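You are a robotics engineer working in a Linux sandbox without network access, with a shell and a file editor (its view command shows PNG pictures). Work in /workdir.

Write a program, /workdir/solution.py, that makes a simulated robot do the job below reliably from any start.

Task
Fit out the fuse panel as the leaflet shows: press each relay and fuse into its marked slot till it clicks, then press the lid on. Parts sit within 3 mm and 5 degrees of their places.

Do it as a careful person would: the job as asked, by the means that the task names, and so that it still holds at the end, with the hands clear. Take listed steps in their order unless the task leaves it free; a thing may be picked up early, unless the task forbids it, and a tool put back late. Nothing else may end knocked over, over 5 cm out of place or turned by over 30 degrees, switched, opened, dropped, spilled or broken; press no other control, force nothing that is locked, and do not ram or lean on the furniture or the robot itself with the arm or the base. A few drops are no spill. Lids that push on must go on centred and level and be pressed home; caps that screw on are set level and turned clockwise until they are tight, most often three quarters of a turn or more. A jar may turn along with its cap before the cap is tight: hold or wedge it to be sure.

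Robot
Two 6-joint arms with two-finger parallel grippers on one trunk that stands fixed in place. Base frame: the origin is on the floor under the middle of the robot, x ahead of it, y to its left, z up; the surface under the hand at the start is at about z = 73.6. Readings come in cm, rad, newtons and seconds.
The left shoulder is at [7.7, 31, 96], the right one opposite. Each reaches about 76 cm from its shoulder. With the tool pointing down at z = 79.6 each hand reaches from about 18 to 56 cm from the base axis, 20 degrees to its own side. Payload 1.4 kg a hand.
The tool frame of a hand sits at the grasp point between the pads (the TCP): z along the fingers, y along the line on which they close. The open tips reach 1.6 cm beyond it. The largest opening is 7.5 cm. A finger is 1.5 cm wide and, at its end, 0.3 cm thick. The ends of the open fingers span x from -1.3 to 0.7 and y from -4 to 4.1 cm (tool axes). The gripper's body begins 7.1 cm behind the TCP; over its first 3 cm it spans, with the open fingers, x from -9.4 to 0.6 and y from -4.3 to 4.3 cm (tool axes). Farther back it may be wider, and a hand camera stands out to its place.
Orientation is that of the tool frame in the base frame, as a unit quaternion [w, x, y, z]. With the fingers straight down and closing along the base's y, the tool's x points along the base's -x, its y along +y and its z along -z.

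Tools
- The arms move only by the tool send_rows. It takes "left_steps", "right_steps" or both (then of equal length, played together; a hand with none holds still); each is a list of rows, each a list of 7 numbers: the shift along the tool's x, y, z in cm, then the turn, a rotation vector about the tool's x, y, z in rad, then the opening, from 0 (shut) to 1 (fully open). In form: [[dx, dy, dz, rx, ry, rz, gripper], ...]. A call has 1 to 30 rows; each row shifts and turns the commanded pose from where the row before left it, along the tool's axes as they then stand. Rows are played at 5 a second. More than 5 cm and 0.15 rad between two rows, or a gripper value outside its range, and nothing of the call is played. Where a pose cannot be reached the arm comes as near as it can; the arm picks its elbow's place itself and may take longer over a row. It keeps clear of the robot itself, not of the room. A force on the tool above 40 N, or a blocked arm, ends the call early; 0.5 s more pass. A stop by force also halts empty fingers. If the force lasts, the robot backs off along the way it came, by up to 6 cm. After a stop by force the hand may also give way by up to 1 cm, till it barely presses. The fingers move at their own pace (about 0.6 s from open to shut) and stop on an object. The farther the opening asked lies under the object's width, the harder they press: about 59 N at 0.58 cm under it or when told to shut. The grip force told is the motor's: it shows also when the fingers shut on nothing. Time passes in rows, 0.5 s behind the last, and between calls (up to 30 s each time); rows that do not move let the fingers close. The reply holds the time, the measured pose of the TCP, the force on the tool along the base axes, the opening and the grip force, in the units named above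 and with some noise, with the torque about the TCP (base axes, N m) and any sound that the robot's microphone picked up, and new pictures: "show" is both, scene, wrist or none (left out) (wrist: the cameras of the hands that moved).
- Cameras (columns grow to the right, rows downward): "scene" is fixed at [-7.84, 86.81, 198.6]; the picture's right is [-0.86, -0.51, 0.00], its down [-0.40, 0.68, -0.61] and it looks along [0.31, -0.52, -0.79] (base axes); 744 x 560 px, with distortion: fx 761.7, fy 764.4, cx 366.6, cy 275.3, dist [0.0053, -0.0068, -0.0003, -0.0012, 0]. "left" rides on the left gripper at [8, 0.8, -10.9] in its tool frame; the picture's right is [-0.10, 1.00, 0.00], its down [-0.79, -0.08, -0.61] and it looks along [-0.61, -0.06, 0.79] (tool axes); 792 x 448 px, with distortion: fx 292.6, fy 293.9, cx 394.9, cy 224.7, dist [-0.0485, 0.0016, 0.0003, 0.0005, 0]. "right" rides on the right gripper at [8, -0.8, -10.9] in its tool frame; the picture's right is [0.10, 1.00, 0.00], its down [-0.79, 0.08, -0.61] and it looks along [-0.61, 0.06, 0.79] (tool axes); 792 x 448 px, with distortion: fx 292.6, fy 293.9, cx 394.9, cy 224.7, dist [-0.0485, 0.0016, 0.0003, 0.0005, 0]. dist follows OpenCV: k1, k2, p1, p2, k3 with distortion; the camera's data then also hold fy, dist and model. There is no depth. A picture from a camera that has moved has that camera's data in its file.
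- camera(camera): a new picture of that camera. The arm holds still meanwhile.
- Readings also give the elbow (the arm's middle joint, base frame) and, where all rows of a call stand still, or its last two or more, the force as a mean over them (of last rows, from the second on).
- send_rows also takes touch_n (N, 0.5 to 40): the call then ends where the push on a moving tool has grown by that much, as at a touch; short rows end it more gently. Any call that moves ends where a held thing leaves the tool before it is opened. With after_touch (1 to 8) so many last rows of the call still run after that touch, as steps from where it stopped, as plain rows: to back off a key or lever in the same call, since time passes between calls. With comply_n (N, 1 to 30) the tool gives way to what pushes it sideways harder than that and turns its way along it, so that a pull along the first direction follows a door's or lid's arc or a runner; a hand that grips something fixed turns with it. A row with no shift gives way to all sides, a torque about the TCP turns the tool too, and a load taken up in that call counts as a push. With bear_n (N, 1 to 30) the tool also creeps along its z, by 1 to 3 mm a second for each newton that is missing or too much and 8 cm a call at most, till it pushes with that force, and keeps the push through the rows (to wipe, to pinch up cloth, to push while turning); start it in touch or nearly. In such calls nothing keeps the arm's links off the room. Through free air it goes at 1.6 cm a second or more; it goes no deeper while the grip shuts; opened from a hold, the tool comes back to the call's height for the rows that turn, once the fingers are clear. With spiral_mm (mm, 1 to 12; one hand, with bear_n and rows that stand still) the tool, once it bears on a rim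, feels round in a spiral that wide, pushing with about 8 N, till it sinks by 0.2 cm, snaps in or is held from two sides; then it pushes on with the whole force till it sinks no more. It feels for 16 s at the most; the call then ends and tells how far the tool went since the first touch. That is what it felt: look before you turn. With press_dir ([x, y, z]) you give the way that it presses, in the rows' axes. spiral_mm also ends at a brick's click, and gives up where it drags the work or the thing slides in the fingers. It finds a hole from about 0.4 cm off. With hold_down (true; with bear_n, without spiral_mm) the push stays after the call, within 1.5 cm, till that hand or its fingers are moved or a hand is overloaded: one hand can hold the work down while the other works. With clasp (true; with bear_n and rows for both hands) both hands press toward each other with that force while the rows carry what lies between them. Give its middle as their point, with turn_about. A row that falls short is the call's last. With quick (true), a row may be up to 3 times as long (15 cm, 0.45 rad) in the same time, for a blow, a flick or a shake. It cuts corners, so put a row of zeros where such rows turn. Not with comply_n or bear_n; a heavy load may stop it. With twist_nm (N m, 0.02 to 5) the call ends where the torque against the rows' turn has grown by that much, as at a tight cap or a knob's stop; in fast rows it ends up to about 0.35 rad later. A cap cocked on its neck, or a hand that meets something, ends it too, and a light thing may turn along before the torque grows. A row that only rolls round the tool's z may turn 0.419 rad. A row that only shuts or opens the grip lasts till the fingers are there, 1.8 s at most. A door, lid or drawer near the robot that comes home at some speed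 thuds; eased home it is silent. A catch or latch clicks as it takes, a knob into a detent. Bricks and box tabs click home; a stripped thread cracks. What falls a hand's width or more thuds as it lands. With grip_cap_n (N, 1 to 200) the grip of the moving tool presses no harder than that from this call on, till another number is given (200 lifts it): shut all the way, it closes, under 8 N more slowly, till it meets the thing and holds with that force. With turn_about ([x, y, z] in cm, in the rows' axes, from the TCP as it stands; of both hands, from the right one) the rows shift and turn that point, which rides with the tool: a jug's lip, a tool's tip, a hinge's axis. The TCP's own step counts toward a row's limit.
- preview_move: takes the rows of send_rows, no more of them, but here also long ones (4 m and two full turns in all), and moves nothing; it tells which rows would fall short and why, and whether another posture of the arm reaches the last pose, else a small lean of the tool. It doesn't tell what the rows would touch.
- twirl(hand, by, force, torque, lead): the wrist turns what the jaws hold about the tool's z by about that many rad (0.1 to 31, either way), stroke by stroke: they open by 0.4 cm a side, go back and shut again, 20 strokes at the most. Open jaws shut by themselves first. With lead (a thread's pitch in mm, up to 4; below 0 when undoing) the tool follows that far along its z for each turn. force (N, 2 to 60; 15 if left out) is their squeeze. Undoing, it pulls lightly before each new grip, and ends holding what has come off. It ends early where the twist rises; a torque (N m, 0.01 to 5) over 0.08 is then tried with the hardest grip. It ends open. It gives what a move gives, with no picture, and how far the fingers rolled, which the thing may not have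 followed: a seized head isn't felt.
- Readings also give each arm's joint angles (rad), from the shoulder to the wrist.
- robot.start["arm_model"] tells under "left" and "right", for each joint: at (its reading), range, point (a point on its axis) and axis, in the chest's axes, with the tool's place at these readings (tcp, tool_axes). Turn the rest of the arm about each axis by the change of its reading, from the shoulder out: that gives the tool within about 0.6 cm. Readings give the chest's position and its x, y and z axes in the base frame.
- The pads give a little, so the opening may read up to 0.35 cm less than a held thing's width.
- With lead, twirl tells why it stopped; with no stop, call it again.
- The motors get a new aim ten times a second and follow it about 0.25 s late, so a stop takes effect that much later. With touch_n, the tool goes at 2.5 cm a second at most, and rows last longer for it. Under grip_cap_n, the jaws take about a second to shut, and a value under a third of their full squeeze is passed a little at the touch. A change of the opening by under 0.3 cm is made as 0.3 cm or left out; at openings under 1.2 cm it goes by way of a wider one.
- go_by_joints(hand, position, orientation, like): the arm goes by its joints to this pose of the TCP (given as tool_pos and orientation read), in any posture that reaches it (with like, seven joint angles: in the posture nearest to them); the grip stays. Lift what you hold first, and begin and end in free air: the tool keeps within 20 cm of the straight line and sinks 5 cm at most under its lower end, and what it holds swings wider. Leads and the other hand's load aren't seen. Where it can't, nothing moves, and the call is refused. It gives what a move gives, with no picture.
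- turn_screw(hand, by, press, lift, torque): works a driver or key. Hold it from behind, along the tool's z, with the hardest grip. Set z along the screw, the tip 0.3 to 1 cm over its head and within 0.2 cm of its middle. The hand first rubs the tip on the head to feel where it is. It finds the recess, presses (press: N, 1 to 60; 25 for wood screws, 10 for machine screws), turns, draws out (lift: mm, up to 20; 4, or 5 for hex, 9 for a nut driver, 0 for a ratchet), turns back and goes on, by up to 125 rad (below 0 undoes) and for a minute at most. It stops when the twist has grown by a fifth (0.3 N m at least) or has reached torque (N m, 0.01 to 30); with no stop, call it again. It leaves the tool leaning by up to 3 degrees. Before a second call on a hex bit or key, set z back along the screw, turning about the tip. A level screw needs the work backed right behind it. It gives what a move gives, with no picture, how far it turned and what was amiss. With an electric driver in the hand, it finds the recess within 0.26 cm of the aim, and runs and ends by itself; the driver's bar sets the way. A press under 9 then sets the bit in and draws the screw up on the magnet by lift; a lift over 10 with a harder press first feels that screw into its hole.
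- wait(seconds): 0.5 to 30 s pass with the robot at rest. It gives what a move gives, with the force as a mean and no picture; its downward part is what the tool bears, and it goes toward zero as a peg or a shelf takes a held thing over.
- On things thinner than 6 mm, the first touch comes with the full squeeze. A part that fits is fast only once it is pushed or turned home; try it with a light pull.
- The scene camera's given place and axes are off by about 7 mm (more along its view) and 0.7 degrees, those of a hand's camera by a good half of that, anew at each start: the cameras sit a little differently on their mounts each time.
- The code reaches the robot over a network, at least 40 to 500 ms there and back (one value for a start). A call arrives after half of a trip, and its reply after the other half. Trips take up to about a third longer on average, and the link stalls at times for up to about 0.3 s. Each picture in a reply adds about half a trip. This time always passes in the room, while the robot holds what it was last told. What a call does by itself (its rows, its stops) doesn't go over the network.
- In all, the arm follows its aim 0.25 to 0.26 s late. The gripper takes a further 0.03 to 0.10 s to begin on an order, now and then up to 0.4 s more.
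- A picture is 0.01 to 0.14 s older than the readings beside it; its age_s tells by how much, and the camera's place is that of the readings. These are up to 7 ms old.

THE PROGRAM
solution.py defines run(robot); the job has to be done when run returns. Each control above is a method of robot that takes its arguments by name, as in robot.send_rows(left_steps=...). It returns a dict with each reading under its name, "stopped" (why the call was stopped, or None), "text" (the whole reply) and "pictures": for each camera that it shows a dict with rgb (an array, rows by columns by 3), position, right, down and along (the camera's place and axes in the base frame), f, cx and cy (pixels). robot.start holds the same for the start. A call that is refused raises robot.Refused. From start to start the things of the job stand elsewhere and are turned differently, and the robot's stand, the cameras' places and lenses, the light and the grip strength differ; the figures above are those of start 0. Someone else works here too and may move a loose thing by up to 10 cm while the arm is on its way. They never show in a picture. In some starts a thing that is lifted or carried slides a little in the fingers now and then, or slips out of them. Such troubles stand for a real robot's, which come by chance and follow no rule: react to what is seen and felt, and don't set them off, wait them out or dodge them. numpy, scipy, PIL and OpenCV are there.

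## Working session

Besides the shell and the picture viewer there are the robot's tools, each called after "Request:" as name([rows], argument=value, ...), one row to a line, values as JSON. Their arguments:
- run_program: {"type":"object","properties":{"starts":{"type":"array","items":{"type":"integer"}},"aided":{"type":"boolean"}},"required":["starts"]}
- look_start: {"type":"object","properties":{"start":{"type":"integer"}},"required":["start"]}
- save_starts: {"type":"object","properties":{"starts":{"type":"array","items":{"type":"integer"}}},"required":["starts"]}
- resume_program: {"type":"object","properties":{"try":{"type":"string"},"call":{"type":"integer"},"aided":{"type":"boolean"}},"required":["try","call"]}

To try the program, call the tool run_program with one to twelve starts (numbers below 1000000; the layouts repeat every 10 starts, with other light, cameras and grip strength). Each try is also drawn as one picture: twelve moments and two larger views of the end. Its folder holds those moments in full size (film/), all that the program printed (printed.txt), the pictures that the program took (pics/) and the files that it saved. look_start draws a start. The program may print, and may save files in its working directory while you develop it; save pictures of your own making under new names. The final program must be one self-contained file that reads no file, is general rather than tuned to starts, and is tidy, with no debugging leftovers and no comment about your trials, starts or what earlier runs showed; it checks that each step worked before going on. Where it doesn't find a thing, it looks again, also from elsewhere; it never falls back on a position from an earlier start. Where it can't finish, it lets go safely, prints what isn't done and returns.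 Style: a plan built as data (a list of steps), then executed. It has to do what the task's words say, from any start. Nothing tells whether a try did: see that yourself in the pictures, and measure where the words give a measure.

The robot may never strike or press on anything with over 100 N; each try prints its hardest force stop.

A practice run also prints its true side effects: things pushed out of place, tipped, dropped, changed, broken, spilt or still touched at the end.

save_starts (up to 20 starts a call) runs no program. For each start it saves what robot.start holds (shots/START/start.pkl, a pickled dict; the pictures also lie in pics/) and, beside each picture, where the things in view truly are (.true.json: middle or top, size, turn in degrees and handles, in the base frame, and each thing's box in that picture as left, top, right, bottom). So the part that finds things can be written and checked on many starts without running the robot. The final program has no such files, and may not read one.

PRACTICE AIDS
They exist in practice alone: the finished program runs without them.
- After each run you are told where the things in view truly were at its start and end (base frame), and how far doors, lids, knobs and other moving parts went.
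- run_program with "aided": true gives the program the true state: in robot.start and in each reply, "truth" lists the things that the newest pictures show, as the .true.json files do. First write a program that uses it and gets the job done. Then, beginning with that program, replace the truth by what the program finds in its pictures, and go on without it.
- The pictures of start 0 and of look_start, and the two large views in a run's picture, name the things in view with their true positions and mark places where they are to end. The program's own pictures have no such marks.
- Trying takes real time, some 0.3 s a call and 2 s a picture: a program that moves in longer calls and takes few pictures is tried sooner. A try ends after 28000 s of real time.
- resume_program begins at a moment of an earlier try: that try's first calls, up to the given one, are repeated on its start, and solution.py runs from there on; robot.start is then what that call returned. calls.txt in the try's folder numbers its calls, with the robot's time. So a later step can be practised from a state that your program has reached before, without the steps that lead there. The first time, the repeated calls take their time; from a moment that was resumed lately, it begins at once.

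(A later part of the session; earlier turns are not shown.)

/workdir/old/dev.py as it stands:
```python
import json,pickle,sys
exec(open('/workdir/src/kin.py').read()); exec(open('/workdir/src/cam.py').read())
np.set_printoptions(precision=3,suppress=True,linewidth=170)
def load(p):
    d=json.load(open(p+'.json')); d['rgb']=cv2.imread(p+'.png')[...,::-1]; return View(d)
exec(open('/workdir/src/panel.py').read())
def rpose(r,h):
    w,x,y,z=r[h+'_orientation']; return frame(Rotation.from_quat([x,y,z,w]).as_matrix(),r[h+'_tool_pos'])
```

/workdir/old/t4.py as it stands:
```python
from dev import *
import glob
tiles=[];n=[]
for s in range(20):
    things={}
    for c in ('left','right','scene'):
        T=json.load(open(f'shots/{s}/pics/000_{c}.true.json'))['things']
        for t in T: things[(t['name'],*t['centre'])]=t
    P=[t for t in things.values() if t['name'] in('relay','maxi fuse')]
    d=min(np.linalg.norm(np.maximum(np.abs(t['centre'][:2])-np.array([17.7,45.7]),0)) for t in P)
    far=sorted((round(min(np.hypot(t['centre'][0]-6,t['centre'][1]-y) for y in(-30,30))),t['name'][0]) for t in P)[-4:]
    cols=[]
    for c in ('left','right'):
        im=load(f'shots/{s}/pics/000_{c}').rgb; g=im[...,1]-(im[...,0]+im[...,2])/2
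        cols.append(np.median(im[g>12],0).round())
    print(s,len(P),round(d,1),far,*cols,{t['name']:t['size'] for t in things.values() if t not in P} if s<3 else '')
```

```bash
cd /workdir && cat src/40_views.py src/60_bench.py src/70_spotting.py
```

```text
# ---------------------------------------------------------------- pictures


def camera_pose(picture):
    axes = np.column_stack([picture["right"], picture["down"], picture["along"]])
    return frame(rot(rotvec(axes)), picture["position"])


def hues(rgb):
    """How green and how warm colours are, whatever their brightness."""
    red, green, blue = np.moveaxis(np.asarray(rgb, np.float32), -1, 0)
    bright = np.maximum(np.maximum(red, green), blue) + 8
    return (green - (red + blue) / 2) / bright, (red - blue) / bright


def benchness(rgb):
    green, warm = hues(blur(rgb, 0.8))
    return np.clip(np.minimum(np.minimum(green - 0.06, 0.44 - green), 0.26 - np.abs(warm)) / 0.05, 0, 1)


class View:
    """A hand camera's picture, freed of lens distortion and colour cast, with the gripper masked out."""

    def __init__(self, picture, arm):
        raw = np.ascontiguousarray(picture["rgb"], np.uint8)
        self.size = raw.shape[1::-1]
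        self.lens = np.array([[picture["f"], 0, picture["cx"]],
                              [0, picture.get("fy", picture["f"]), picture["cy"]], [0, 0, 1]], float)
        distortion = np.array(picture.get("dist", np.zeros(5)), float)
        maps = cv2.initUndistortRectifyMap(self.lens, distortion, None, self.lens, self.size, cv2.CV_32FC1)
        self.rgb = self.balanced(cv2.remap(raw, *maps, cv2.INTER_CUBIC, borderMode=cv2.BORDER_REPLICATE))
        coarse = self.rgb[::4, ::4]
        self.brightness = np.median(np.append(coarse[benchness(coarse) > 0.9, 1], 85))
        self.arm, self.trail, self.width = arm, arm.trail, arm.width
        self.joints = arm.nominal.solve(camera_pose(picture) @ inverse(arm.nominal_mount))
        self.sighting = None
        self.correct()

    def correct(self):
        """Takes over what is known by now of the arm's errors."""
        self.pose = self.arm.camera(self.joints, self.trail, self.arm.errors)
        self.tool = self.pose @ inverse(self.arm.mount)
        rail = max(4.6, self.width / 2 + 2.6)
        body = np.vstack([grid([-9.4, 0.6], [-5, 5], [-10, -7]), grid([0.6], [-rail, rail], [-6.4, -7])])
        self.clear = np.ones(self.size[::-1], np.uint8)
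        for piece in finger_outline(self.width, -1), finger_outline(self.width, 1), body:
            fill_hull(self.clear, self.project(apply(self.tool, (piece[:, None] + 0.12 * CORNERS).reshape(-1, 3))), 0)

    @staticmethod
    def balanced(rgb):
        """The bench is neither warm nor cool, and grey things are not green."""
        small = cv2.resize(rgb, None, fx=0.25, fy=0.25, interpolation=cv2.INTER_AREA).astype(float)
        green, warm = hues(small)
        bench = (green > 0.11) & (np.abs(warm) < 0.3)
        cast = np.median(np.log((small[bench, 0] + 1) / (small[bench, 2] + 1))) if bench.sum() > 100 else 0
        gains = np.exp([-cast / 2, 0, cast / 2])
        green, warm = hues(small * gains)
        grey = (np.abs(green) < 0.08) & (np.abs(warm) < 0.15) & (small[..., 1] > 25)
        gains[1] -= np.percentile(green[grey], 40) if grey.sum() > 100 else 0
        return cv2.transform(rgb, np.diag(gains))

    def pixels(self, local):
        point = np.asarray(local) @ self.lens.T
        return point[..., :2] / np.maximum(point[..., 2:], 0.5)

    def project(self, points):
        return self.pixels(apply(inverse(self.pose), points))

    def from_above(self, image, to_world, size):
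        """The image as it falls on a plane; to_world takes the plane's pixels to points."""
        warp = self.lens @ inverse(self.pose)[:3] @ to_world
        flat = cv2.warpPerspective(image, warp, size, flags=cv2.INTER_LINEAR | cv2.WARP_INVERSE_MAP)
        flat[np.add.outer(warp[2, 1] * np.arange(size[1]), warp[2, 0] * np.arange(size[0])) + warp[2, 2] < 1] = 0
        return flat
# ---------------------------------------------------------------- the bench

CELL = 0.25
MAP_ORIGIN = np.array([-45.0, -115.0])
MAP_SIZE = (640, 920)
TALL, WALL = 32.0, 200.0
PLATE_CENTRE, PLATE_HALF = np.array([0, 0, -12.2]), np.array([17.7, 45.7, 2.4])


def disc(radius):
    return cv2.getStructuringElement(cv2.MORPH_ELLIPSE, (2 * round(radius / CELL) + 1,) * 2)


def opened(mask, radius):
    return cv2.morphologyEx(mask.astype(np.uint8), cv2.MORPH_OPEN, disc(radius)) > 0


def distance_to(mask):
    return np.minimum(cv2.distanceTransform((~mask).astype(np.uint8), cv2.DIST_L2, 5) * CELL, 99)


def cells(points):
    return (np.asarray(points)[..., :2] - MAP_ORIGIN) / CELL


def look_up(chart, points):
    index = np.clip(cells(points) + 0.5, 0, np.array(MAP_SIZE) - 1).astype(np.int32)
    return chart[index[..., 1], index[..., 0]]


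def blank_map():
    return np.zeros(MAP_SIZE[::-1], np.float32)


class Bench:
    """What is known of the bench top: its level, where it is bare, and the things on it."""

    def __init__(self, level, chest, hands):
        self.level, self.chest, self.things = level, chest, []
        self.robot_outline = np.vstack([apply(chest, CORNERS * (PLATE_HALF + 6)), *hands])
        self.top = self.bare = blank_map() > 0
        self.fixed = self.inland = blank_map()

    def from_above(self, view, image, height=0.0):
        to_world = np.array([[CELL, 0, MAP_ORIGIN[0]], [0, CELL, MAP_ORIGIN[1]], [0, 0, self.level + height], [0, 0, 1]])
        return view.from_above(image, to_world, MAP_SIZE)

    def sharpness(self, view, height=0.0):
        """How many of the view's pixels fall on each square cm."""
        x, y = (MAP_ORIGIN[i] + CELL * np.arange(MAP_SIZE[i], dtype=np.float32) - view.pose[i, 3] for i in (0, 1))
        above = view.pose[2, 3] - self.level - height
        density = view.lens[0, 0] ** 2 * above / (np.add.outer(y ** 2, x ** 2) + above ** 2) ** 1.5
        return np.clip(density, 0, 150).astype(np.float32) * self.from_above(view, cv2.erode(view.clear, np.ones((9, 9))), height)

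    def chart(self, views):
        """Marks as bare what any view shows as bench, and as tall what no known thing explains."""
        votes = sum(self.from_above(view, cv2.erode(benchness(view.rgb), np.ones((2, 2)))) * self.sharpness(view) for view in views)
        count, labels, stats, _ = cv2.connectedComponentsWithStats(opened(votes > 4, 1).astype(np.uint8))
        if count < 2:
            raise Setback("the bench is not in sight")
        areas = stats[1:, cv2.CC_STAT_AREA]
        outline = np.argwhere(np.isin(labels, 1 + np.flatnonzero(areas > 0.15 * areas.max())))[:, ::-1]
        self.top = fill_hull(blank_map(), outline, 1) > 0
        self.bare = self.top & (votes > 4)
        room = fill_hull(blank_map(), np.vstack([outline, cells(self.robot_outline)]), 1) > 0
        plate = fill_hull(blank_map(), cells(apply(self.chest, CORNERS * PLATE_HALF)), 1) > 0
        self.inland = distance_to(plate | ~self.top)
        unknown = self.top & ~self.bare & (distance_to(plate) > 6) & (distance_to(self.heights(self.things) > 0) > 1.5)
        self.fixed = np.where(room, np.where(opened(unknown, 2.5), TALL, 0), WALL).astype(np.float32)

    def overlay(self, views, kind, height):
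        """How much each place at that height looks like the kind of thing, over all views."""
        total, weights = blank_map(), blank_map() + 20
        for view in views:
            weight = self.sharpness(view, height) ** 1.5
            total += weight * self.from_above(view, likeness(view, kind), height)
            weights += weight
        return total / weights

    def heights(self, things):
        boxes = [box for thing in things for box in apply(thing.pose, thing.shape.corners)]
        chart = blank_map()
        for box in sorted(boxes, key=lambda box: box[:, 2].max()):
            fill_hull(chart, cells(box), box[:, 2].max() - self.level)
        return chart

    def without(self, *things):
        return Obstacles(self, np.maximum(self.fixed, self.heights([t for t in self.things if t not in things])))


class Obstacles:
    """Tells how far points are from the things on the bench and from the robot's trunk."""

    STEPS = np.array([1.05, 1.9, 2.9, 4.1, 5.1, 7.1, 10, TALL, WALL], np.float32)

    def __init__(self, bench, heights):
        self.bench = bench
        self.flat = np.stack([distance_to(heights > low) for low in (0, *self.STEPS[:-1])], axis=-1)

    def distance(self, points):
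        flat = look_up(self.flat, points)
        above = (points[..., 2:] - self.bench.level).astype(np.float32) - self.STEPS
        return np.where(flat > 0, np.hypot(flat, np.maximum(above, 0)), np.maximum(above, -2)).min(axis=-1)

    def trunk_distance(self, points):
        local = apply(inverse(self.bench.chest), points)
        beyond = np.abs(local - PLATE_CENTRE) - PLATE_HALF
        plate = length(np.maximum(beyond, 0)) + np.minimum(beyond.max(axis=-1), 0)
        x, y, z = np.moveaxis(local, -1, 0)
        shoulders = np.sqrt((x - 6) ** 2 + (np.abs(y) - 30) ** 2 + (z - np.clip(z, -8, 1)) ** 2) - 7.4
        return np.minimum(np.minimum(plate, shoulders), np.hypot(x + 2, y) - 6)

    def clearance(self, arm, postures, opening, other=None):
        """The least room between the arm and anything but the bench top."""
        centres, radii = arm.balls(postures, opening)
        room = (self.distance(centres) - radii).min(axis=-1)
        trunk = self.trunk_distance(centres) - np.clip(radii + 0.4, 2, 3.9)
        trunk[..., -7:-4] = 9
        room = np.minimum(room, trunk.min(axis=-1))
        if other is not None:
            big = radii > 1.55
            for centre, radius in zip(*other):
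                room = np.minimum(room, (length(centres[..., big, :] - centre) - radii[big]).min(axis=-1) - radius)
        return room
# ---------------------------------------------------------------- telling things in pictures

# The ranges of hue (degrees), saturation and brightness (the bench's is 1) of a thing's upper face.
PALE = (None, (-1, 0.22), (1.15, 9))
LOOKS = {
    "stand": PALE, "lid": (None, (-1, 0.45), (-1, 1.0)), "FAN": PALE, "MAIN": PALE,
    "PUMP": ((11, 27), (0.27, 0.82), (0.85, 2.6)),
    "20 A": ((42, 70), (0.27, 2), (1.3, 9)), "30 A": ((108, 142), (0.3, 2), (1.3, 9)),
    "40 A": ((18, 42), (0.27, 2), (1.6, 9)), "50 A": ((-15, 11), (0.27, 2), (1.1, 9)),
    "60 A": ((192, 232), (0.22, 2), (1.0, 9)),
}


def inside(values, bounds, softness):
    return np.clip(np.minimum(values - bounds[0], bounds[1] - values) / softness + 0.5, 0, 1)


def likeness(view, kind):
    """How much each pixel looks like the upper face of that kind of thing."""
    rgb = blur(view.rgb, 0.7)
    hue, saturation, bright = cv2.split(cv2.cvtColor(rgb, cv2.COLOR_RGB2HSV))
    hue_range, saturations, brightnesses = LOOKS[kind]
    tint = inside((hue + 60) % 360 - 60, hue_range, 5) if hue_range else inside(hues(rgb)[0], (-0.1, 0.075), 0.04)
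    return tint * inside(saturation, saturations, 0.1) * inside(bright / view.brightness, brightnesses, 0.3)


def best_rectangle(chart, half):
    """The score, centre and yaw of the rectangle that stands out most on a chart of the bench."""
    left, top, width, height = cv2.boundingRect((chart > 0.3).astype(np.uint8))
    best = 0.0, np.zeros(2), 0.0
    if width:
        radius = int((length(half) + 1) / CELL)
        points = grid(*[np.arange(-radius, radius + 1) * CELL] * 2)[:, ::-1]
        for yaw in np.arange(0, np.pi, 0.4 / length(half)):
            beyond = (np.abs(points @ rot(yaw * UP)[:2, :2]) - half).max(axis=1).reshape(2 * radius + 1, -1)
            core, ring = inside(beyond, (-99, 0), CELL), inside(beyond, (0.1, 0.7), CELL)
            scores = cv2.filter2D(chart[top:top + height, left:left + width], -1, core / core.sum() - 0.8 * ring / ring.sum(),
                                  borderType=cv2.BORDER_CONSTANT)
            _, score, _, cell = cv2.minMaxLoc(scores)
            if score > best[0]:
                best = score, MAP_ORIGIN + CELL * np.add(cell, (left, top)), yaw
    return best


def level_spread(pose, shift=1.0, turn=0.3):
    """How far a thing that lies on a level top may be off, along its own axes."""
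    up = pose[2, :3] ** 2
    return np.concatenate([0.04 + shift * (1 - up), 0.005 + turn * up])


def face_rims(view, box, local):
    """For each face of a box that shows well: points on its rim, the ways out from them, and its colour."""
    middle, half = box
    eye = inverse(local)[:3, 3] - middle
    for axis in range(3):
        normal, u, v = np.roll(np.eye(3), -axis, axis=0)
        centre = middle + normal * half * np.sign(eye[axis])
        ways = np.repeat([u, -u, v, -v], 9, axis=0)
        points = centre + (ways + np.cross(normal, ways) * np.tile(np.linspace(-0.8, 0.8, 9), 4)[:, None]) * half
        pixels = view.pixels(apply(local, points))
        if abs(eye[axis]) > half[axis] and min(cv2.minAreaRect(pixels.astype(np.float32))[1]) > 6:
            inner = view.pixels(apply(local, centre + 0.6 * (points - centre)))
            shown = sample(view.clear, inner) > 0
            if shown.sum() > 5:
                yield points, ways, np.tile(np.median(sample(view.rgb, inner)[shown], axis=0), (len(points), 1))


def snap(view, box, guess, spread, reach=0.45, held=False):
    """The pose near the guess at which the box's edges lie on those in the picture, and the share of them that do."""
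    rgb, state, share = blur(view.rgb, 0.6), np.zeros(7), 0.0
    prior = np.diag(np.append(spread, 0.4) ** -2.0)
    for narrowing in (1, 0.7, 0.4, 0.2, 0):
        local = inverse(view.pose) @ nudge(guess, state[:6])
        faces = list(face_rims(view, box, local))
        if not faces:
            return guess, 0.0
        points, ways, colours = (np.vstack(column) for column in zip(*faces))
        pixels = view.pixels(apply(local, points))
        along = view.pixels(apply(local, points + 0.01 * (np.abs(points - box[0]) < 0.9 * box[1]))) - pixels
        across = unit(along[:, ::-1] * [1, -1])
        across *= np.sign(((view.pixels(apply(local, points + 0.01 * ways)) - pixels) * across).sum(axis=1))[:, None]
        width = max(2.0, narrowing * reach * view.lens[0, 0] / max(local[2, 3], 8))
        offsets = np.arange(-width - 2, width + 0.6, 0.5)
        profile = sample(rgb, pixels[:, None] + offsets[:, None] * across[:, None])
        own = np.exp(-(length(profile - colours[:, None]) / (14 + 0.25 * length(colours))[:, None]) ** 2)
        slope = length(profile[:, 5:] - profile[:, 3:-2])
        offsets = offsets[4:-1]
        worth = np.sqrt(slope) * own[:, :-5] * np.exp(-(offsets / width) ** 2 / 2)
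        near = np.abs(offsets - offsets[worth.argmax(axis=1), None]) < 1.1
        misses = np.average(offsets * near, axis=1, weights=near * slope ** 3 + 1e-9)
        strength = worth.max(axis=1) ** 2
        shown = sample(np.ones_like(view.clear) if held else view.clear, pixels + 1.5 * across) > 0
        trials = nudge(local, 1e-3 * np.eye(6))
        jacobian = np.column_stack([*((view.pixels(apply(trials, points)) - pixels) * across).sum(axis=-1) * 1e3, np.ones(len(points))])
        misses, step = misses - state[6], np.zeros(7)
        for tolerance in (width, width / 2, width / 3):
            weights = shown * strength / (strength + 8) / (1 + ((misses - jacobian @ step) / tolerance) ** 2) ** 2
            step = np.linalg.solve(jacobian.T * weights @ jacobian + prior, jacobian.T * weights @ misses - prior @ state)
        state += step
        share = (shown & (strength > 3) & (np.abs(misses - jacobian @ step) < 1)).sum() / max(shown.sum(), 0.7 * len(points))
    return nudge(guess, state[:6]), share


def blade_evidence(view, shape, pose):
    """How clearly blades stand out from their background where that pose would have them."""
    local = inverse(view.pose) @ pose
    body = cv2.convexHull(view.pixels(apply(local, shape.corners[0] * 1.08)).astype(np.float32))
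    contrasts, in_front = [], inverse(local)[2, 3] < -shape.half[2]
    for (centre, half), depth in product(shape.boxes[1:], (-0.6, -0.2, 0.2)):
        cut = view.pixels(apply(local, centre + half * grid([-1, 1], [-1, 1], [depth])))
        middle = cut.mean(axis=0)
        across = unit((view.pixels(apply(local, centre + half * UP)) - middle)[::-1] * [1, -1])
        width = np.abs((cut - middle) @ across).max()
        line = middle + np.outer([-width - 2, width + 2, *np.linspace(-0.8, 0.8, 5) * width], across)
        if sample(view.clear, line).all() and (in_front or cv2.pointPolygonTest(body, middle.tolist(), False) < 0):
            colours = sample(view.rgb, line).astype(float)
            apart = length(colours[2:, None] - colours[:2]).min(axis=1) / view.brightness
            contrasts.append(np.tanh(0.75 * np.median(apart) if abs(pose[2, 0]) > 0.7 else length(apart) / 3))
    return sum(contrasts) / (len(contrasts) + 3)


def edge_field(view):
    """The edges in a picture as vectors of twice their angle, much the same in any light."""
    rgb = blur(view.rgb, 0.9) + 5
    down, right = np.gradient(rgb, axis=(0, 1))
    field = ((right + 1j * down) ** 2).sum(axis=2)
    field /= np.sqrt(np.abs(field) * (blur(np.abs(field), 2.5) + 0.001 * blur(rgb.mean(axis=2), 4) ** 2)) + 1e-6
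    return np.dstack([field.real, field.imag]).astype(np.float32)


class Imprint:
    """The edges of a held thing in the hand's camera, by which a slide between the pads shows."""

    def __init__(self, view, shape, hold):
        pose, corners = view.tool @ hold, shape.corners + 0.08 * CORNERS
        pixels = np.argwhere(fill_hull(np.zeros_like(view.clear), view.project(apply(pose, corners)), 1) & view.clear)
        camera = inverse(pose) @ view.pose
        rays = np.insert(pixels[:, ::-1], 2, 1, axis=1) @ (camera[:3, :3] @ np.linalg.inv(view.lens)).T
        walls = (corners[:, [0, -1], None] - camera[:3, 3]) / rays
        enter, leave = walls.min(axis=1).max(axis=-1), walls.max(axis=1).min(axis=-1)
        points = camera[:3, 3] + rays * np.where(enter < leave, enter, 99).min(axis=0)[:, None] - shape.grip[0]
        marks = edge_field(view)[tuple(pixels.T)] * (length(points) < 6)[:, None]
        strongest = np.argsort(-length(marks))[:600:2]
        self.points, self.marks = points[strongest] @ hold[:3, :3].T, marks[strongest]
        self.pivot, self.width = apply(hold, shape.grip[0]), view.width

    def slide(self, view):
        """How the thing has moved in the tool's frame, or None if it has not."""
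        across = np.cross(unit(self.pivot - (inverse(view.tool) @ view.pose)[:3, 3]), [0, 1, 0])
        shift, aside, turn = grid(np.arange(-1, 1, 0.025), [-0.04, 0, 0.04], np.arange(-0.24, 0.25, 0.02)).T
        trials = frame(rot(np.outer(turn, [0, 1, 0])), self.pivot + np.outer(shift, across) + np.outer(aside, [0, 1, 0]))
        found = sample(edge_field(view), view.project(apply(view.tool @ trials, self.points)))
        scores = (found * self.marks).sum(axis=(1, 2)) / ((self.marks ** 2).sum() + 1) - 0.1 * np.hypot(shift, 3 * turn)
        if scores.max() < scores[(np.abs(shift) < 0.06) & (np.abs(turn) < 0.025)].max() + 0.04:
            return None
        return trials[scores.argmax()] @ frame(origin=-self.pivot)
```

```bash
cd /workdir && cat dev.py ed.py brief.py lg.sh plan_view.py; ls runs | tail -12; df -h /workdir | tail -1; du -sh runs
```

```text
import os
os.environ['OMP_NUM_THREADS']=os.environ['OPENBLAS_NUM_THREADS']='1'
import json,pickle,sys,glob,time
for f in sorted(glob.glob('/workdir/src/[0-9]*.py')): exec(compile(open(f).read(),f,'exec'))
np.set_printoptions(precision=2,suppress=True,linewidth=200)
def picture(p):
    d=json.load(open(p+'.json')); d['rgb']=cv2.imread(p+'.png')[...,::-1]; return d
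class Fake:
    def __init__(s,start): s.start=start
def shot(n): return Fake(pickle.load(open(f'/workdir/shots/{n}/start.pkl','rb')))
def tile(ims,cols,out='/workdir/v/m.png'):
    h=max(i.shape[0] for i in ims);w=max(i.shape[1] for i in ims)
    M=np.zeros(((len(ims)+cols-1)//cols*h,cols*w,3),np.uint8)
    for k,i in enumerate(ims): M[k//cols*h:k//cols*h+i.shape[0],k%cols*w:k%cols*w+i.shape[1]]=np.clip(i if i.ndim==3 else i[...,None],0,255)
    cv2.imwrite(out,M[...,::-1])
def load(run, cls=None):
    """Rebuilds the observer and all views of a run."""
    d=pickle.load(open(f'/workdir/runs/{run}/log.pkl','rb'))
    o=(cls or Observer)(Fake(d['start'])); o.d=d; o.run=run
    fs=sorted((f for f in glob.glob(f'/workdir/runs/{run}/pics/*.png') if 'scene' not in f),key=lambda f:(int(f.split('/')[-1].split('_')[0]),f))
    k=-1;last=None
    for rec in d['views']:
        if (rec['call'],rec['arm'])!=last:
            k+=1;last=rec['call'],rec['arm']
            pos=(d['calls'][rec['call']-1][1] if rec['call'] else d['start'])[rec['arm']+'_tool_pos']
            def ok(f):
                j=json.load(open(f[:-4]+'.json')); return rec['arm'] in f and length((camera_pose(j)@inverse(o.arms[rec['arm']=='right'].nominal_mount))[:3,3]-pos)<.1
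            while k<len(fs) and not ok(fs[k]): k+=1
        rec['file']=fs[k][:-4] if k<len(fs) else None
    return o
def view(o,rec,own=True):
    a=o.arms[rec['arm']=='right']; a.trail=rec['trail']; a.width=rec['width']
    if own and len(rec['errors'])==len(USUAL_ERRORS): a.adopt(rec['errors'])
    v=View(picture(rec['file']),a); v.call=rec['call']; v.rec=rec
    return v
def truth(o,upto=None):
    T={}
    for r in [o.d['start']]+[c[1] for c in o.d['calls'][:upto]]:
        for t in r.get('truth',[]): T[(t['name'],*t['centre'])]=t
    return list(T.values())
def calibrated(run,cls=None):
    G,E=pickle.load(open('/workdir/v/calib.pkl','rb'))[run]
    o=load(run,cls)
    for a,e in zip(o.arms,E): a.adopt(e)
    o.views=[view(o,r,False) for r in o.d['views']]
    o.panel=Thing('panel',PANEL,G); o.bench.things.append(o.panel); o.bench.level=G[2,3]-4; o.bench.chart(o.views)
    return o
def draw(v,things,im=None,sc=1):
    im=cv2.resize(v.rgb,None,fx=sc,fy=sc,interpolation=cv2.INTER_CUBIC) if im is None else im
    for t in things:
        for box in apply(t.pose,t.shape.corners):
            if apply(inverse(v.pose),box)[:,2].min()<2: continue
            p=(v.project(box)+.5)*sc-.5
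            for i in range(8):
                for b in (1,2,4):
                    if not i&b: cv2.line(im,tuple((p[i]*16).astype(int).tolist()),tuple((p[i|b]*16).astype(int).tolist()),(255,0,255),1,cv2.LINE_AA,4)
    return im
def true_pose(t):
    y=np.radians(t['yaw']); c=np.array(t['centre'],float)
    if t['name']=='maxi fuse': y+=np.pi/2
    if t['name'] in('maxi fuse','relay'): c-=.6*heading(y)
    return c,y
def stocked(run,cls=None):
    o=calibrated(run,cls); S=[PANEL,FUSE,RELAY,LID,*STANDS]
    o.bench.things=[o.panel]+[Thing(k,[s for s in S if np.allclose(s.half,b[0,1],atol=.15)][0],p) for k,b,p in pickle.load(open('/workdir/v/stock.pkl','rb'))[run][1:]]
    o.bench.chart(o.views); return o
def crop(v,t,size=160,cm=7,lines=True):
    c=v.project(t.place); r=cm/2*v.lens[0,0]/apply(inverse(v.pose),t.place)[2]; sc=size/2/r
    w=copy(v); A=np.array([[sc,0,size/2-sc*c[0]],[0,sc,size/2-sc*c[1]],[0,0,1]]); w.lens=A@v.lens; w.rgb=cv2.warpAffine(v.rgb,A[:2],(size,size),flags=cv2.INTER_CUBIC)
    return draw(w,[t] if lines else [])
def state(path):
    """A Worker saved by a dev run."""
    import re
    S=re.search(r'start(\d+)|cache/(\d+)',path); S=S.group(1) or S.group(2)
    N=dict(PANEL=PANEL,FUSE=FUSE,RELAY=RELAY,LID=LID,S0=STANDS[0],S1=STANDS[1],robot=None)
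    class L(pickle.Unpickler):
        def persistent_load(s,k): return PanelPrint(LEAFLET) if k=='marks' else N[k] if k in N else globals()[k]
    return L(open(glob.glob(path)[0],'rb')).load()[1]
def surveyed(run):
    """The Worker after take_stock, with the survey's views."""
    W=state(f'runs/{run}/state4_*.pkl'); n=int(glob.glob(f'runs/{run}/state4_*.pkl')[0].split('_')[-1][:-4])
    o=load(run); o.arms=W.arms; W.o=o
    W.views=[view(o,r,False) for r in o.d['views'] if r['call']<=n]
    return W
def edit(p,*pairs):
    p='/workdir/src/'+p; s=open(p).read()
    for a,b in pairs:
        assert s.count(a)==1,(p,a,s.count(a)); s=s.replace(a,b)
    open(p,'w').write(s)
def between(p,a,b,new):
    p='/workdir/src/'+p; s=open(p).read()
    assert s.count(a)==1,(p,a,s.count(a)); i=s.index(a); j=s.index(b,i+1) if b else len(s)
    open(p,'w').write(s[:i]+new+s[j:])
"""brief.py run [starts]: one line per step"""
import sys,glob,re
for f in sorted(glob.glob(f'/workdir/runs/{sys.argv[1]}_start*/log.txt'),key=lambda f:int(f.split('start')[1].split('/')[0])):
    s=f.split('start')[1].split('/')[0]
    if sys.argv[2:] and s not in sys.argv[2:]: continue
    out=f'== {s}:'; last=None
    for l in open(f):
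        m=re.match(r'\[(\d+) (\d+)s\] +(\S+) ?(.*)',l)
        if not m:
            if re.match(r'\w*(Error|Interrupt|Refused)',l): out+=' '+l.strip()[:100]
            continue
        c,t,k,r=m.groups()
        if k=='STEP' and int(r.split()[0])>3: out+=f' |{r.split()[0]}'
        if k=='MOVE': out+=' '+r[0]+('L' if 'left' in r else 'R')
        if k=='rub': out+='~'
        if k=='SLID': out+='(slid)'
        if k=='!!' and 'heard' in r: out+=''.join('*' if x=='snap' else f'({x})' for x in re.findall(r'heard: ([a-z, ]+)',r))
        if k=='SETBACK':
            r=r.replace('the ','')[:60]; out+=f' [{c} {r}]' if r!=last or not out.endswith((']','+')) else '+'; last=r
        if k=='NOT': out+=' NOTDONE'
        if k=='END': out+=f' END {t}s {r}'
    print(out[:2500])
#!/bin/bash
# lg.sh run_start from to
awk -v a=$2 -v b=$3 '{c=substr($1,2)+0} c>=a && c<=b' /workdir/runs/$1/log.txt | sed 's/  */ /g; s/ [0-9]*s\]/]/' | cut -c1-${4:-150}
from dev import *
def top_view(o,title,sc=2.3):
    im=np.zeros((*MAP_SIZE[::-1],3),np.uint8); b=o.bench
    im[b.top]=(40,70,50); im[b.bare]=(70,120,85); im[b.fixed==TALL]=(90,40,90); im[b.fixed==WALL]=(25,25,40)
    fill_hull(im,cells(apply(b.chest,CORNERS*PLATE_HALF)),(110,110,130))
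    for t in b.things:
        for k,box in enumerate(apply(t.pose,t.shape.corners)): fill_hull(im,cells(box),(255,255,255) if k and t.kind!='panel' else COLOURS.get(t.kind,(200,200,200) if t.kind=='stand' else (0,0,0)))
    for a in o.arms:
        for r in (3,60,75): cv2.circle(im,tuple(cells(a.kin.base).astype(int).tolist()),int(r/CELL),(255,255,0),1)
    im=np.ascontiguousarray(im[20:-20,100:600].transpose(1,0,2)[::-1,::-1]); im=cv2.resize(im,None,fx=sc*CELL,fy=sc*CELL,interpolation=cv2.INTER_AREA)
    cv2.putText(im,title,(3,14),0,.5,(255,255,0)); return im
if __name__=='__main__': tile([top_view(stocked(f'011_start{s}',Planner),s,3) for s in sys.argv[1:]],2)
016_start7
016_start9
019_start11
019_start14
019_start18
019_start19
019_start2
019_start20
019_start43
019_start5
019_start57
019_start6
/dev/vda        252G  6.7G   75G   9% /
4.5G	runs
```

```bash
cd /workdir; cat src/50_panel.py | head -40
```

```text
# ---------------------------------------------------------------- the panel's print

LABEL_SIZE = {"FAN": (2.1, 0.78), "MAIN": (2.45, 0.7), "PUMP": (2.5, 0.62)}
FUSE_LABEL_SIZE = (2.14, 0.78)


class PanelPrint:
    """The marks on the panel's top, drawn to scale."""

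    SCALE = 40

    def __init__(self, layout):
        fine = 3 * self.SCALE
        sheet = np.full((*(2 * fine * PANEL_HALF).round().astype(int), 3), 55, np.float32)

        def area(centre, depth, width):
            low = ((PANEL_HALF - centre[:2] - [depth / 2, width / 2]) * fine).round().astype(int)
            high = ((PANEL_HALF - centre[:2] + [depth / 2, width / 2]) * fine).round().astype(int)
            return np.s_[low[0]:high[0], low[1]:high[1]]

        exact = np.zeros(sheet.shape[:2], np.float32)
        for row, column in np.ndindex(3, 5):
            kind, centre = layout[row][column], slot_centre(row, column)
            depth, width = (3.1, 3.1) if row == 0 else (1.25, 3.25)
            exact[area(centre + [0.125, 0, 0], depth + 0.55, width + 0.7)] = 1
            sheet[area(centre, depth + 0.1, width + 0.1)] = COLOURS[kind]
            sheet[area(centre, depth - 0.1, width - 0.1)] = 55
            for x in ((-0.8, 0.8) if row == 0 else (0.0,)):
                for y in (-0.8, 0.8):
                    sheet[area(centre + [x, y, 0], 0.27, 0.73 if row == 0 else 0.9)] = 5
            length, height = LABEL_SIZE.get(kind, FUSE_LABEL_SIZE)
            patch = sheet[area(centre - [2.03 if row == 0 else 1.13, 0, 0], height, length)]
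            patch += 175 * self.lettering(kind, patch.shape[1::-1])[..., None]
        self.rgb = cv2.resize(sheet, None, fx=1 / 3, fy=1 / 3, interpolation=cv2.INTER_AREA)
        self.grey = self.rgb.mean(axis=2) - 55
        self.exact = cv2.resize(exact, None, fx=1 / 3, fy=1 / 3, interpolation=cv2.INTER_AREA)
        step = 1 / self.SCALE
        self.to_panel = np.array([[0, -step, PANEL_HALF[0] - step / 2], [-step, 0, PANEL_HALF[1] - step / 2], [0, 0, 1]])

    @staticmethod
```

```bash
cd /workdir && grep -h "spot" runs/019_start57/log.txt | head -24 | cut -c1-90; grep -h spot runs/019_start18/log.txt | sed -n 12,22p | cut -c1-90; cat t4.py | head -50
```

```text
[37 125s]   spot stand [0.87 1.7  0.02] [60.2  32.11 75.81] 0
[37 125s]   spot stand [0.78 1.52 0.02] [ 65.02 -28.55  75.81] 0
[37 125s]   spot lid [0.57 1.09 0.03] [ 79.65 -30.34  77.41] 0
[37 125s]   spot 60 A [0.89 2.29 0.51] [54.95 -1.57 75.36] 0
[37 125s]   spot 40 A [0.91 2.51 0.56] [40.97 18.51 75.36] 0
[37 125s]   spot 50 A [0.69 1.39 0.09] [74.18 42.98 75.36] 0
[37 125s]   spot 40 A [0.86 2.22 0.35] [52.07 46.88 75.36] 0
[37 125s]   spot 60 A [0.88 2.38 0.56] [53.38 18.33 75.36] 0
[37 125s]   spot 20 A [0.89 2.49 0.56] [42.66 13.22 75.36] 0
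[37 125s]   spot 30 A [0.91 2.38 0.55] [51.03 28.46 75.36] 0
[37 125s]   spot 30 A [0.76 1.88 0.2 ] [68.8  49.36 75.36] 0
[37 125s]   spot 50 A [0.58 1.79 0.38] [78.61 13.14 75.36] 0
[37 125s]   spot 20 A [0.81 1.99 0.35] [69.98 22.58 75.36] 0
[37 125s]   spot FAN [0.88 2.06 0.36] [ 50.5  -32.04  76.31] 0
[37 125s]   spot FAN [0.87 1.89 0.17] [54.39 -9.8  76.31] 0
[37 125s]   spot MAIN [0.81 2.12 0.35] [ 47.43 -23.54  76.31] 0
[37 125s]   spot PUMP [0.88 2.02 0.37] [54.24  5.51 76.31] 0
[37 125s]   spot PUMP [0.83 1.75 0.17] [ 64.1  -43.66  76.31] 0
[59 211s]   spot 30 A [0.44 0.72 0.04] [68.62 49.34 75.36] 0
[70 253s]   spot 30 A [0.87 1.79 0.34] [69.03 49.14 75.36] 0
[86 304s]   spot 30 A [0.86 2.23 0.42] [67.11 50.05 75.36] 0
[101 346s]   spot 30 A [0.51 0.8  0.03] [66.68 50.08 75.36] 0
[107 364s]   spot 50 A [0.82 1.94 0.26] [77.24 47.76 75.36] 0
[483 1276s]   spot 30 A [0.87 2.15 0.3 ] [69.28 49.66 75.36] 0
[38 139s]   spot 50 A [0.79 1.96 0.2 ] [67.67 25.77 74.44] 0
[38 139s]   spot 20 A [0.78 2.07 0.38] [65.02  3.04 74.44] 0
[38 139s]   spot FAN [0.88 2.14 0.42] [31.29 -6.22 75.39] 0
[38 139s]   spot FAN [0.86 2.01 0.27] [ 46.99 -21.9   75.39] 0
[38 139s]   spot MAIN [0.73 1.04 0.02] [15.31 47.23 75.39] 0
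[38 139s]   spot PUMP [0.89 2.16 0.36] [ 38.83 -19.03  75.39] 0
[38 139s]   spot PUMP [0.88 2.12 0.36] [ 33.95 -32.57  75.39] 0
[41 179s]   spot MAIN [0.65 0.95 0.05] [15.25 47.27 75.39] 0
[41 179s]   spot MAIN [0.65 0.87 0.01] [15.24 47.28 75.39] 1
[41 179s]   spot MAIN [0.58 0.85 0.  ] [15.13 47.2  75.29] 2
[41 179s]   spot MAIN [0.68 0.9  0.  ] [15.66 47.17 76.49] 3
from dev import *
from multiprocessing import Pool
cv2.setNumThreads(1)
def lean(T): return round(np.degrees(np.arctan2(-T[2,0],-T[2,2])))
def f(run):
    o=stocked(run,Planner); t0=time.time(); out=[]
    parts=o.bench.things[4:]
    def seat(r,c): return o.panel.pose@frame(origin=slot_centre(r,c)+UP*(1.3 if r==0 else 1.05))
    def do(m):
        s=f'{m.action[0]}{m.arm.name[0]}({lean(m.thing.pose@m.grasp)},{lean(m.goal@m.grasp)}|{m.cost:.1f})'
        if m.action=='fit' and abs(m.grasp[1,1])<.5: s+='X'
        if m.action=='drag': s+=f'[{min(length((m.thing.place-a.kin.base)[:2]) for a in o.arms):.0f} d{length(m.goal[:3,3]-m.thing.place):.0f} t{length(rotvec(m.goal@inverse(m.thing.pose))):.1f} r{abs((m.goal@m.grasp)[2,1]):.1f}]'
        m.thing.pose=m.goal; return s
    full=Thing('full',Shape(((0,0,1),(6,10.5,1.6))),o.panel.pose)
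    for _ in range(25):
        o.bench.things.append(full)
        hard=[p for p in parts if np.isinf(o.grasp_effort(p.shape,p.pose[None],o.bench.without(p)).min())]
        o.bench.things.remove(full)
        hard.sort(key=lambda p:min(length((p.place-a.kin.base)[:2]) for a in o.arms))
        for p in hard:
            m=o.plan_carry(p,seat(0 if p.shape is RELAY else 1,2),False)
            if np.isinf(m.cost): m=o.plan_drag(p,seat(0 if p.shape is RELAY else 1,2))
            if np.isfinite(m.cost): out.append(f'{parts.index(p)}:'+do(m)); break
        else: break
    out.append(f'\n  LEFT {[(round(min(length((p.place-a.kin.base)[:2]) for a in o.arms)),p.place[:2].round()) for p in hard]}\n ')
    for r,c in [*np.ndindex(3,5),(3,0)]:
        S=seat(r,c) if r<3 else raised(o.panel.pose,1.3)
        for _ in range(6):
            m=min([o.plan_carry(p,S) for p in o.bench.things if p.kind==(LEAFLET[r][c] if r<3 else 'lid') and not p.fitted],key=lambda m:m.cost)
            if np.isinf(m.cost): m=min([o.plan_drag(p,S) for p in o.bench.things if p.kind==(LEAFLET[r][c] if r<3 else 'lid') and not p.fitted],key=lambda m:m.cost)
            if np.isinf(m.cost): out.append('FAIL'); break
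            s=do(m); out.append(s if r==3 or m.action=='drag' else s[:2])
            if m.action=='fit': m.thing.fitted=True; break
        out.append(';')
    print(run,f'{time.time()-t0:.0f}s',__import__('resource').getrusage(0).ru_maxrss >> 10,' '.join(out),flush=True)
with Pool(2) as p: p.map(f,sys.argv[1:] or list(pickle.load(open('v/calib.pkl','rb'))),1)
```

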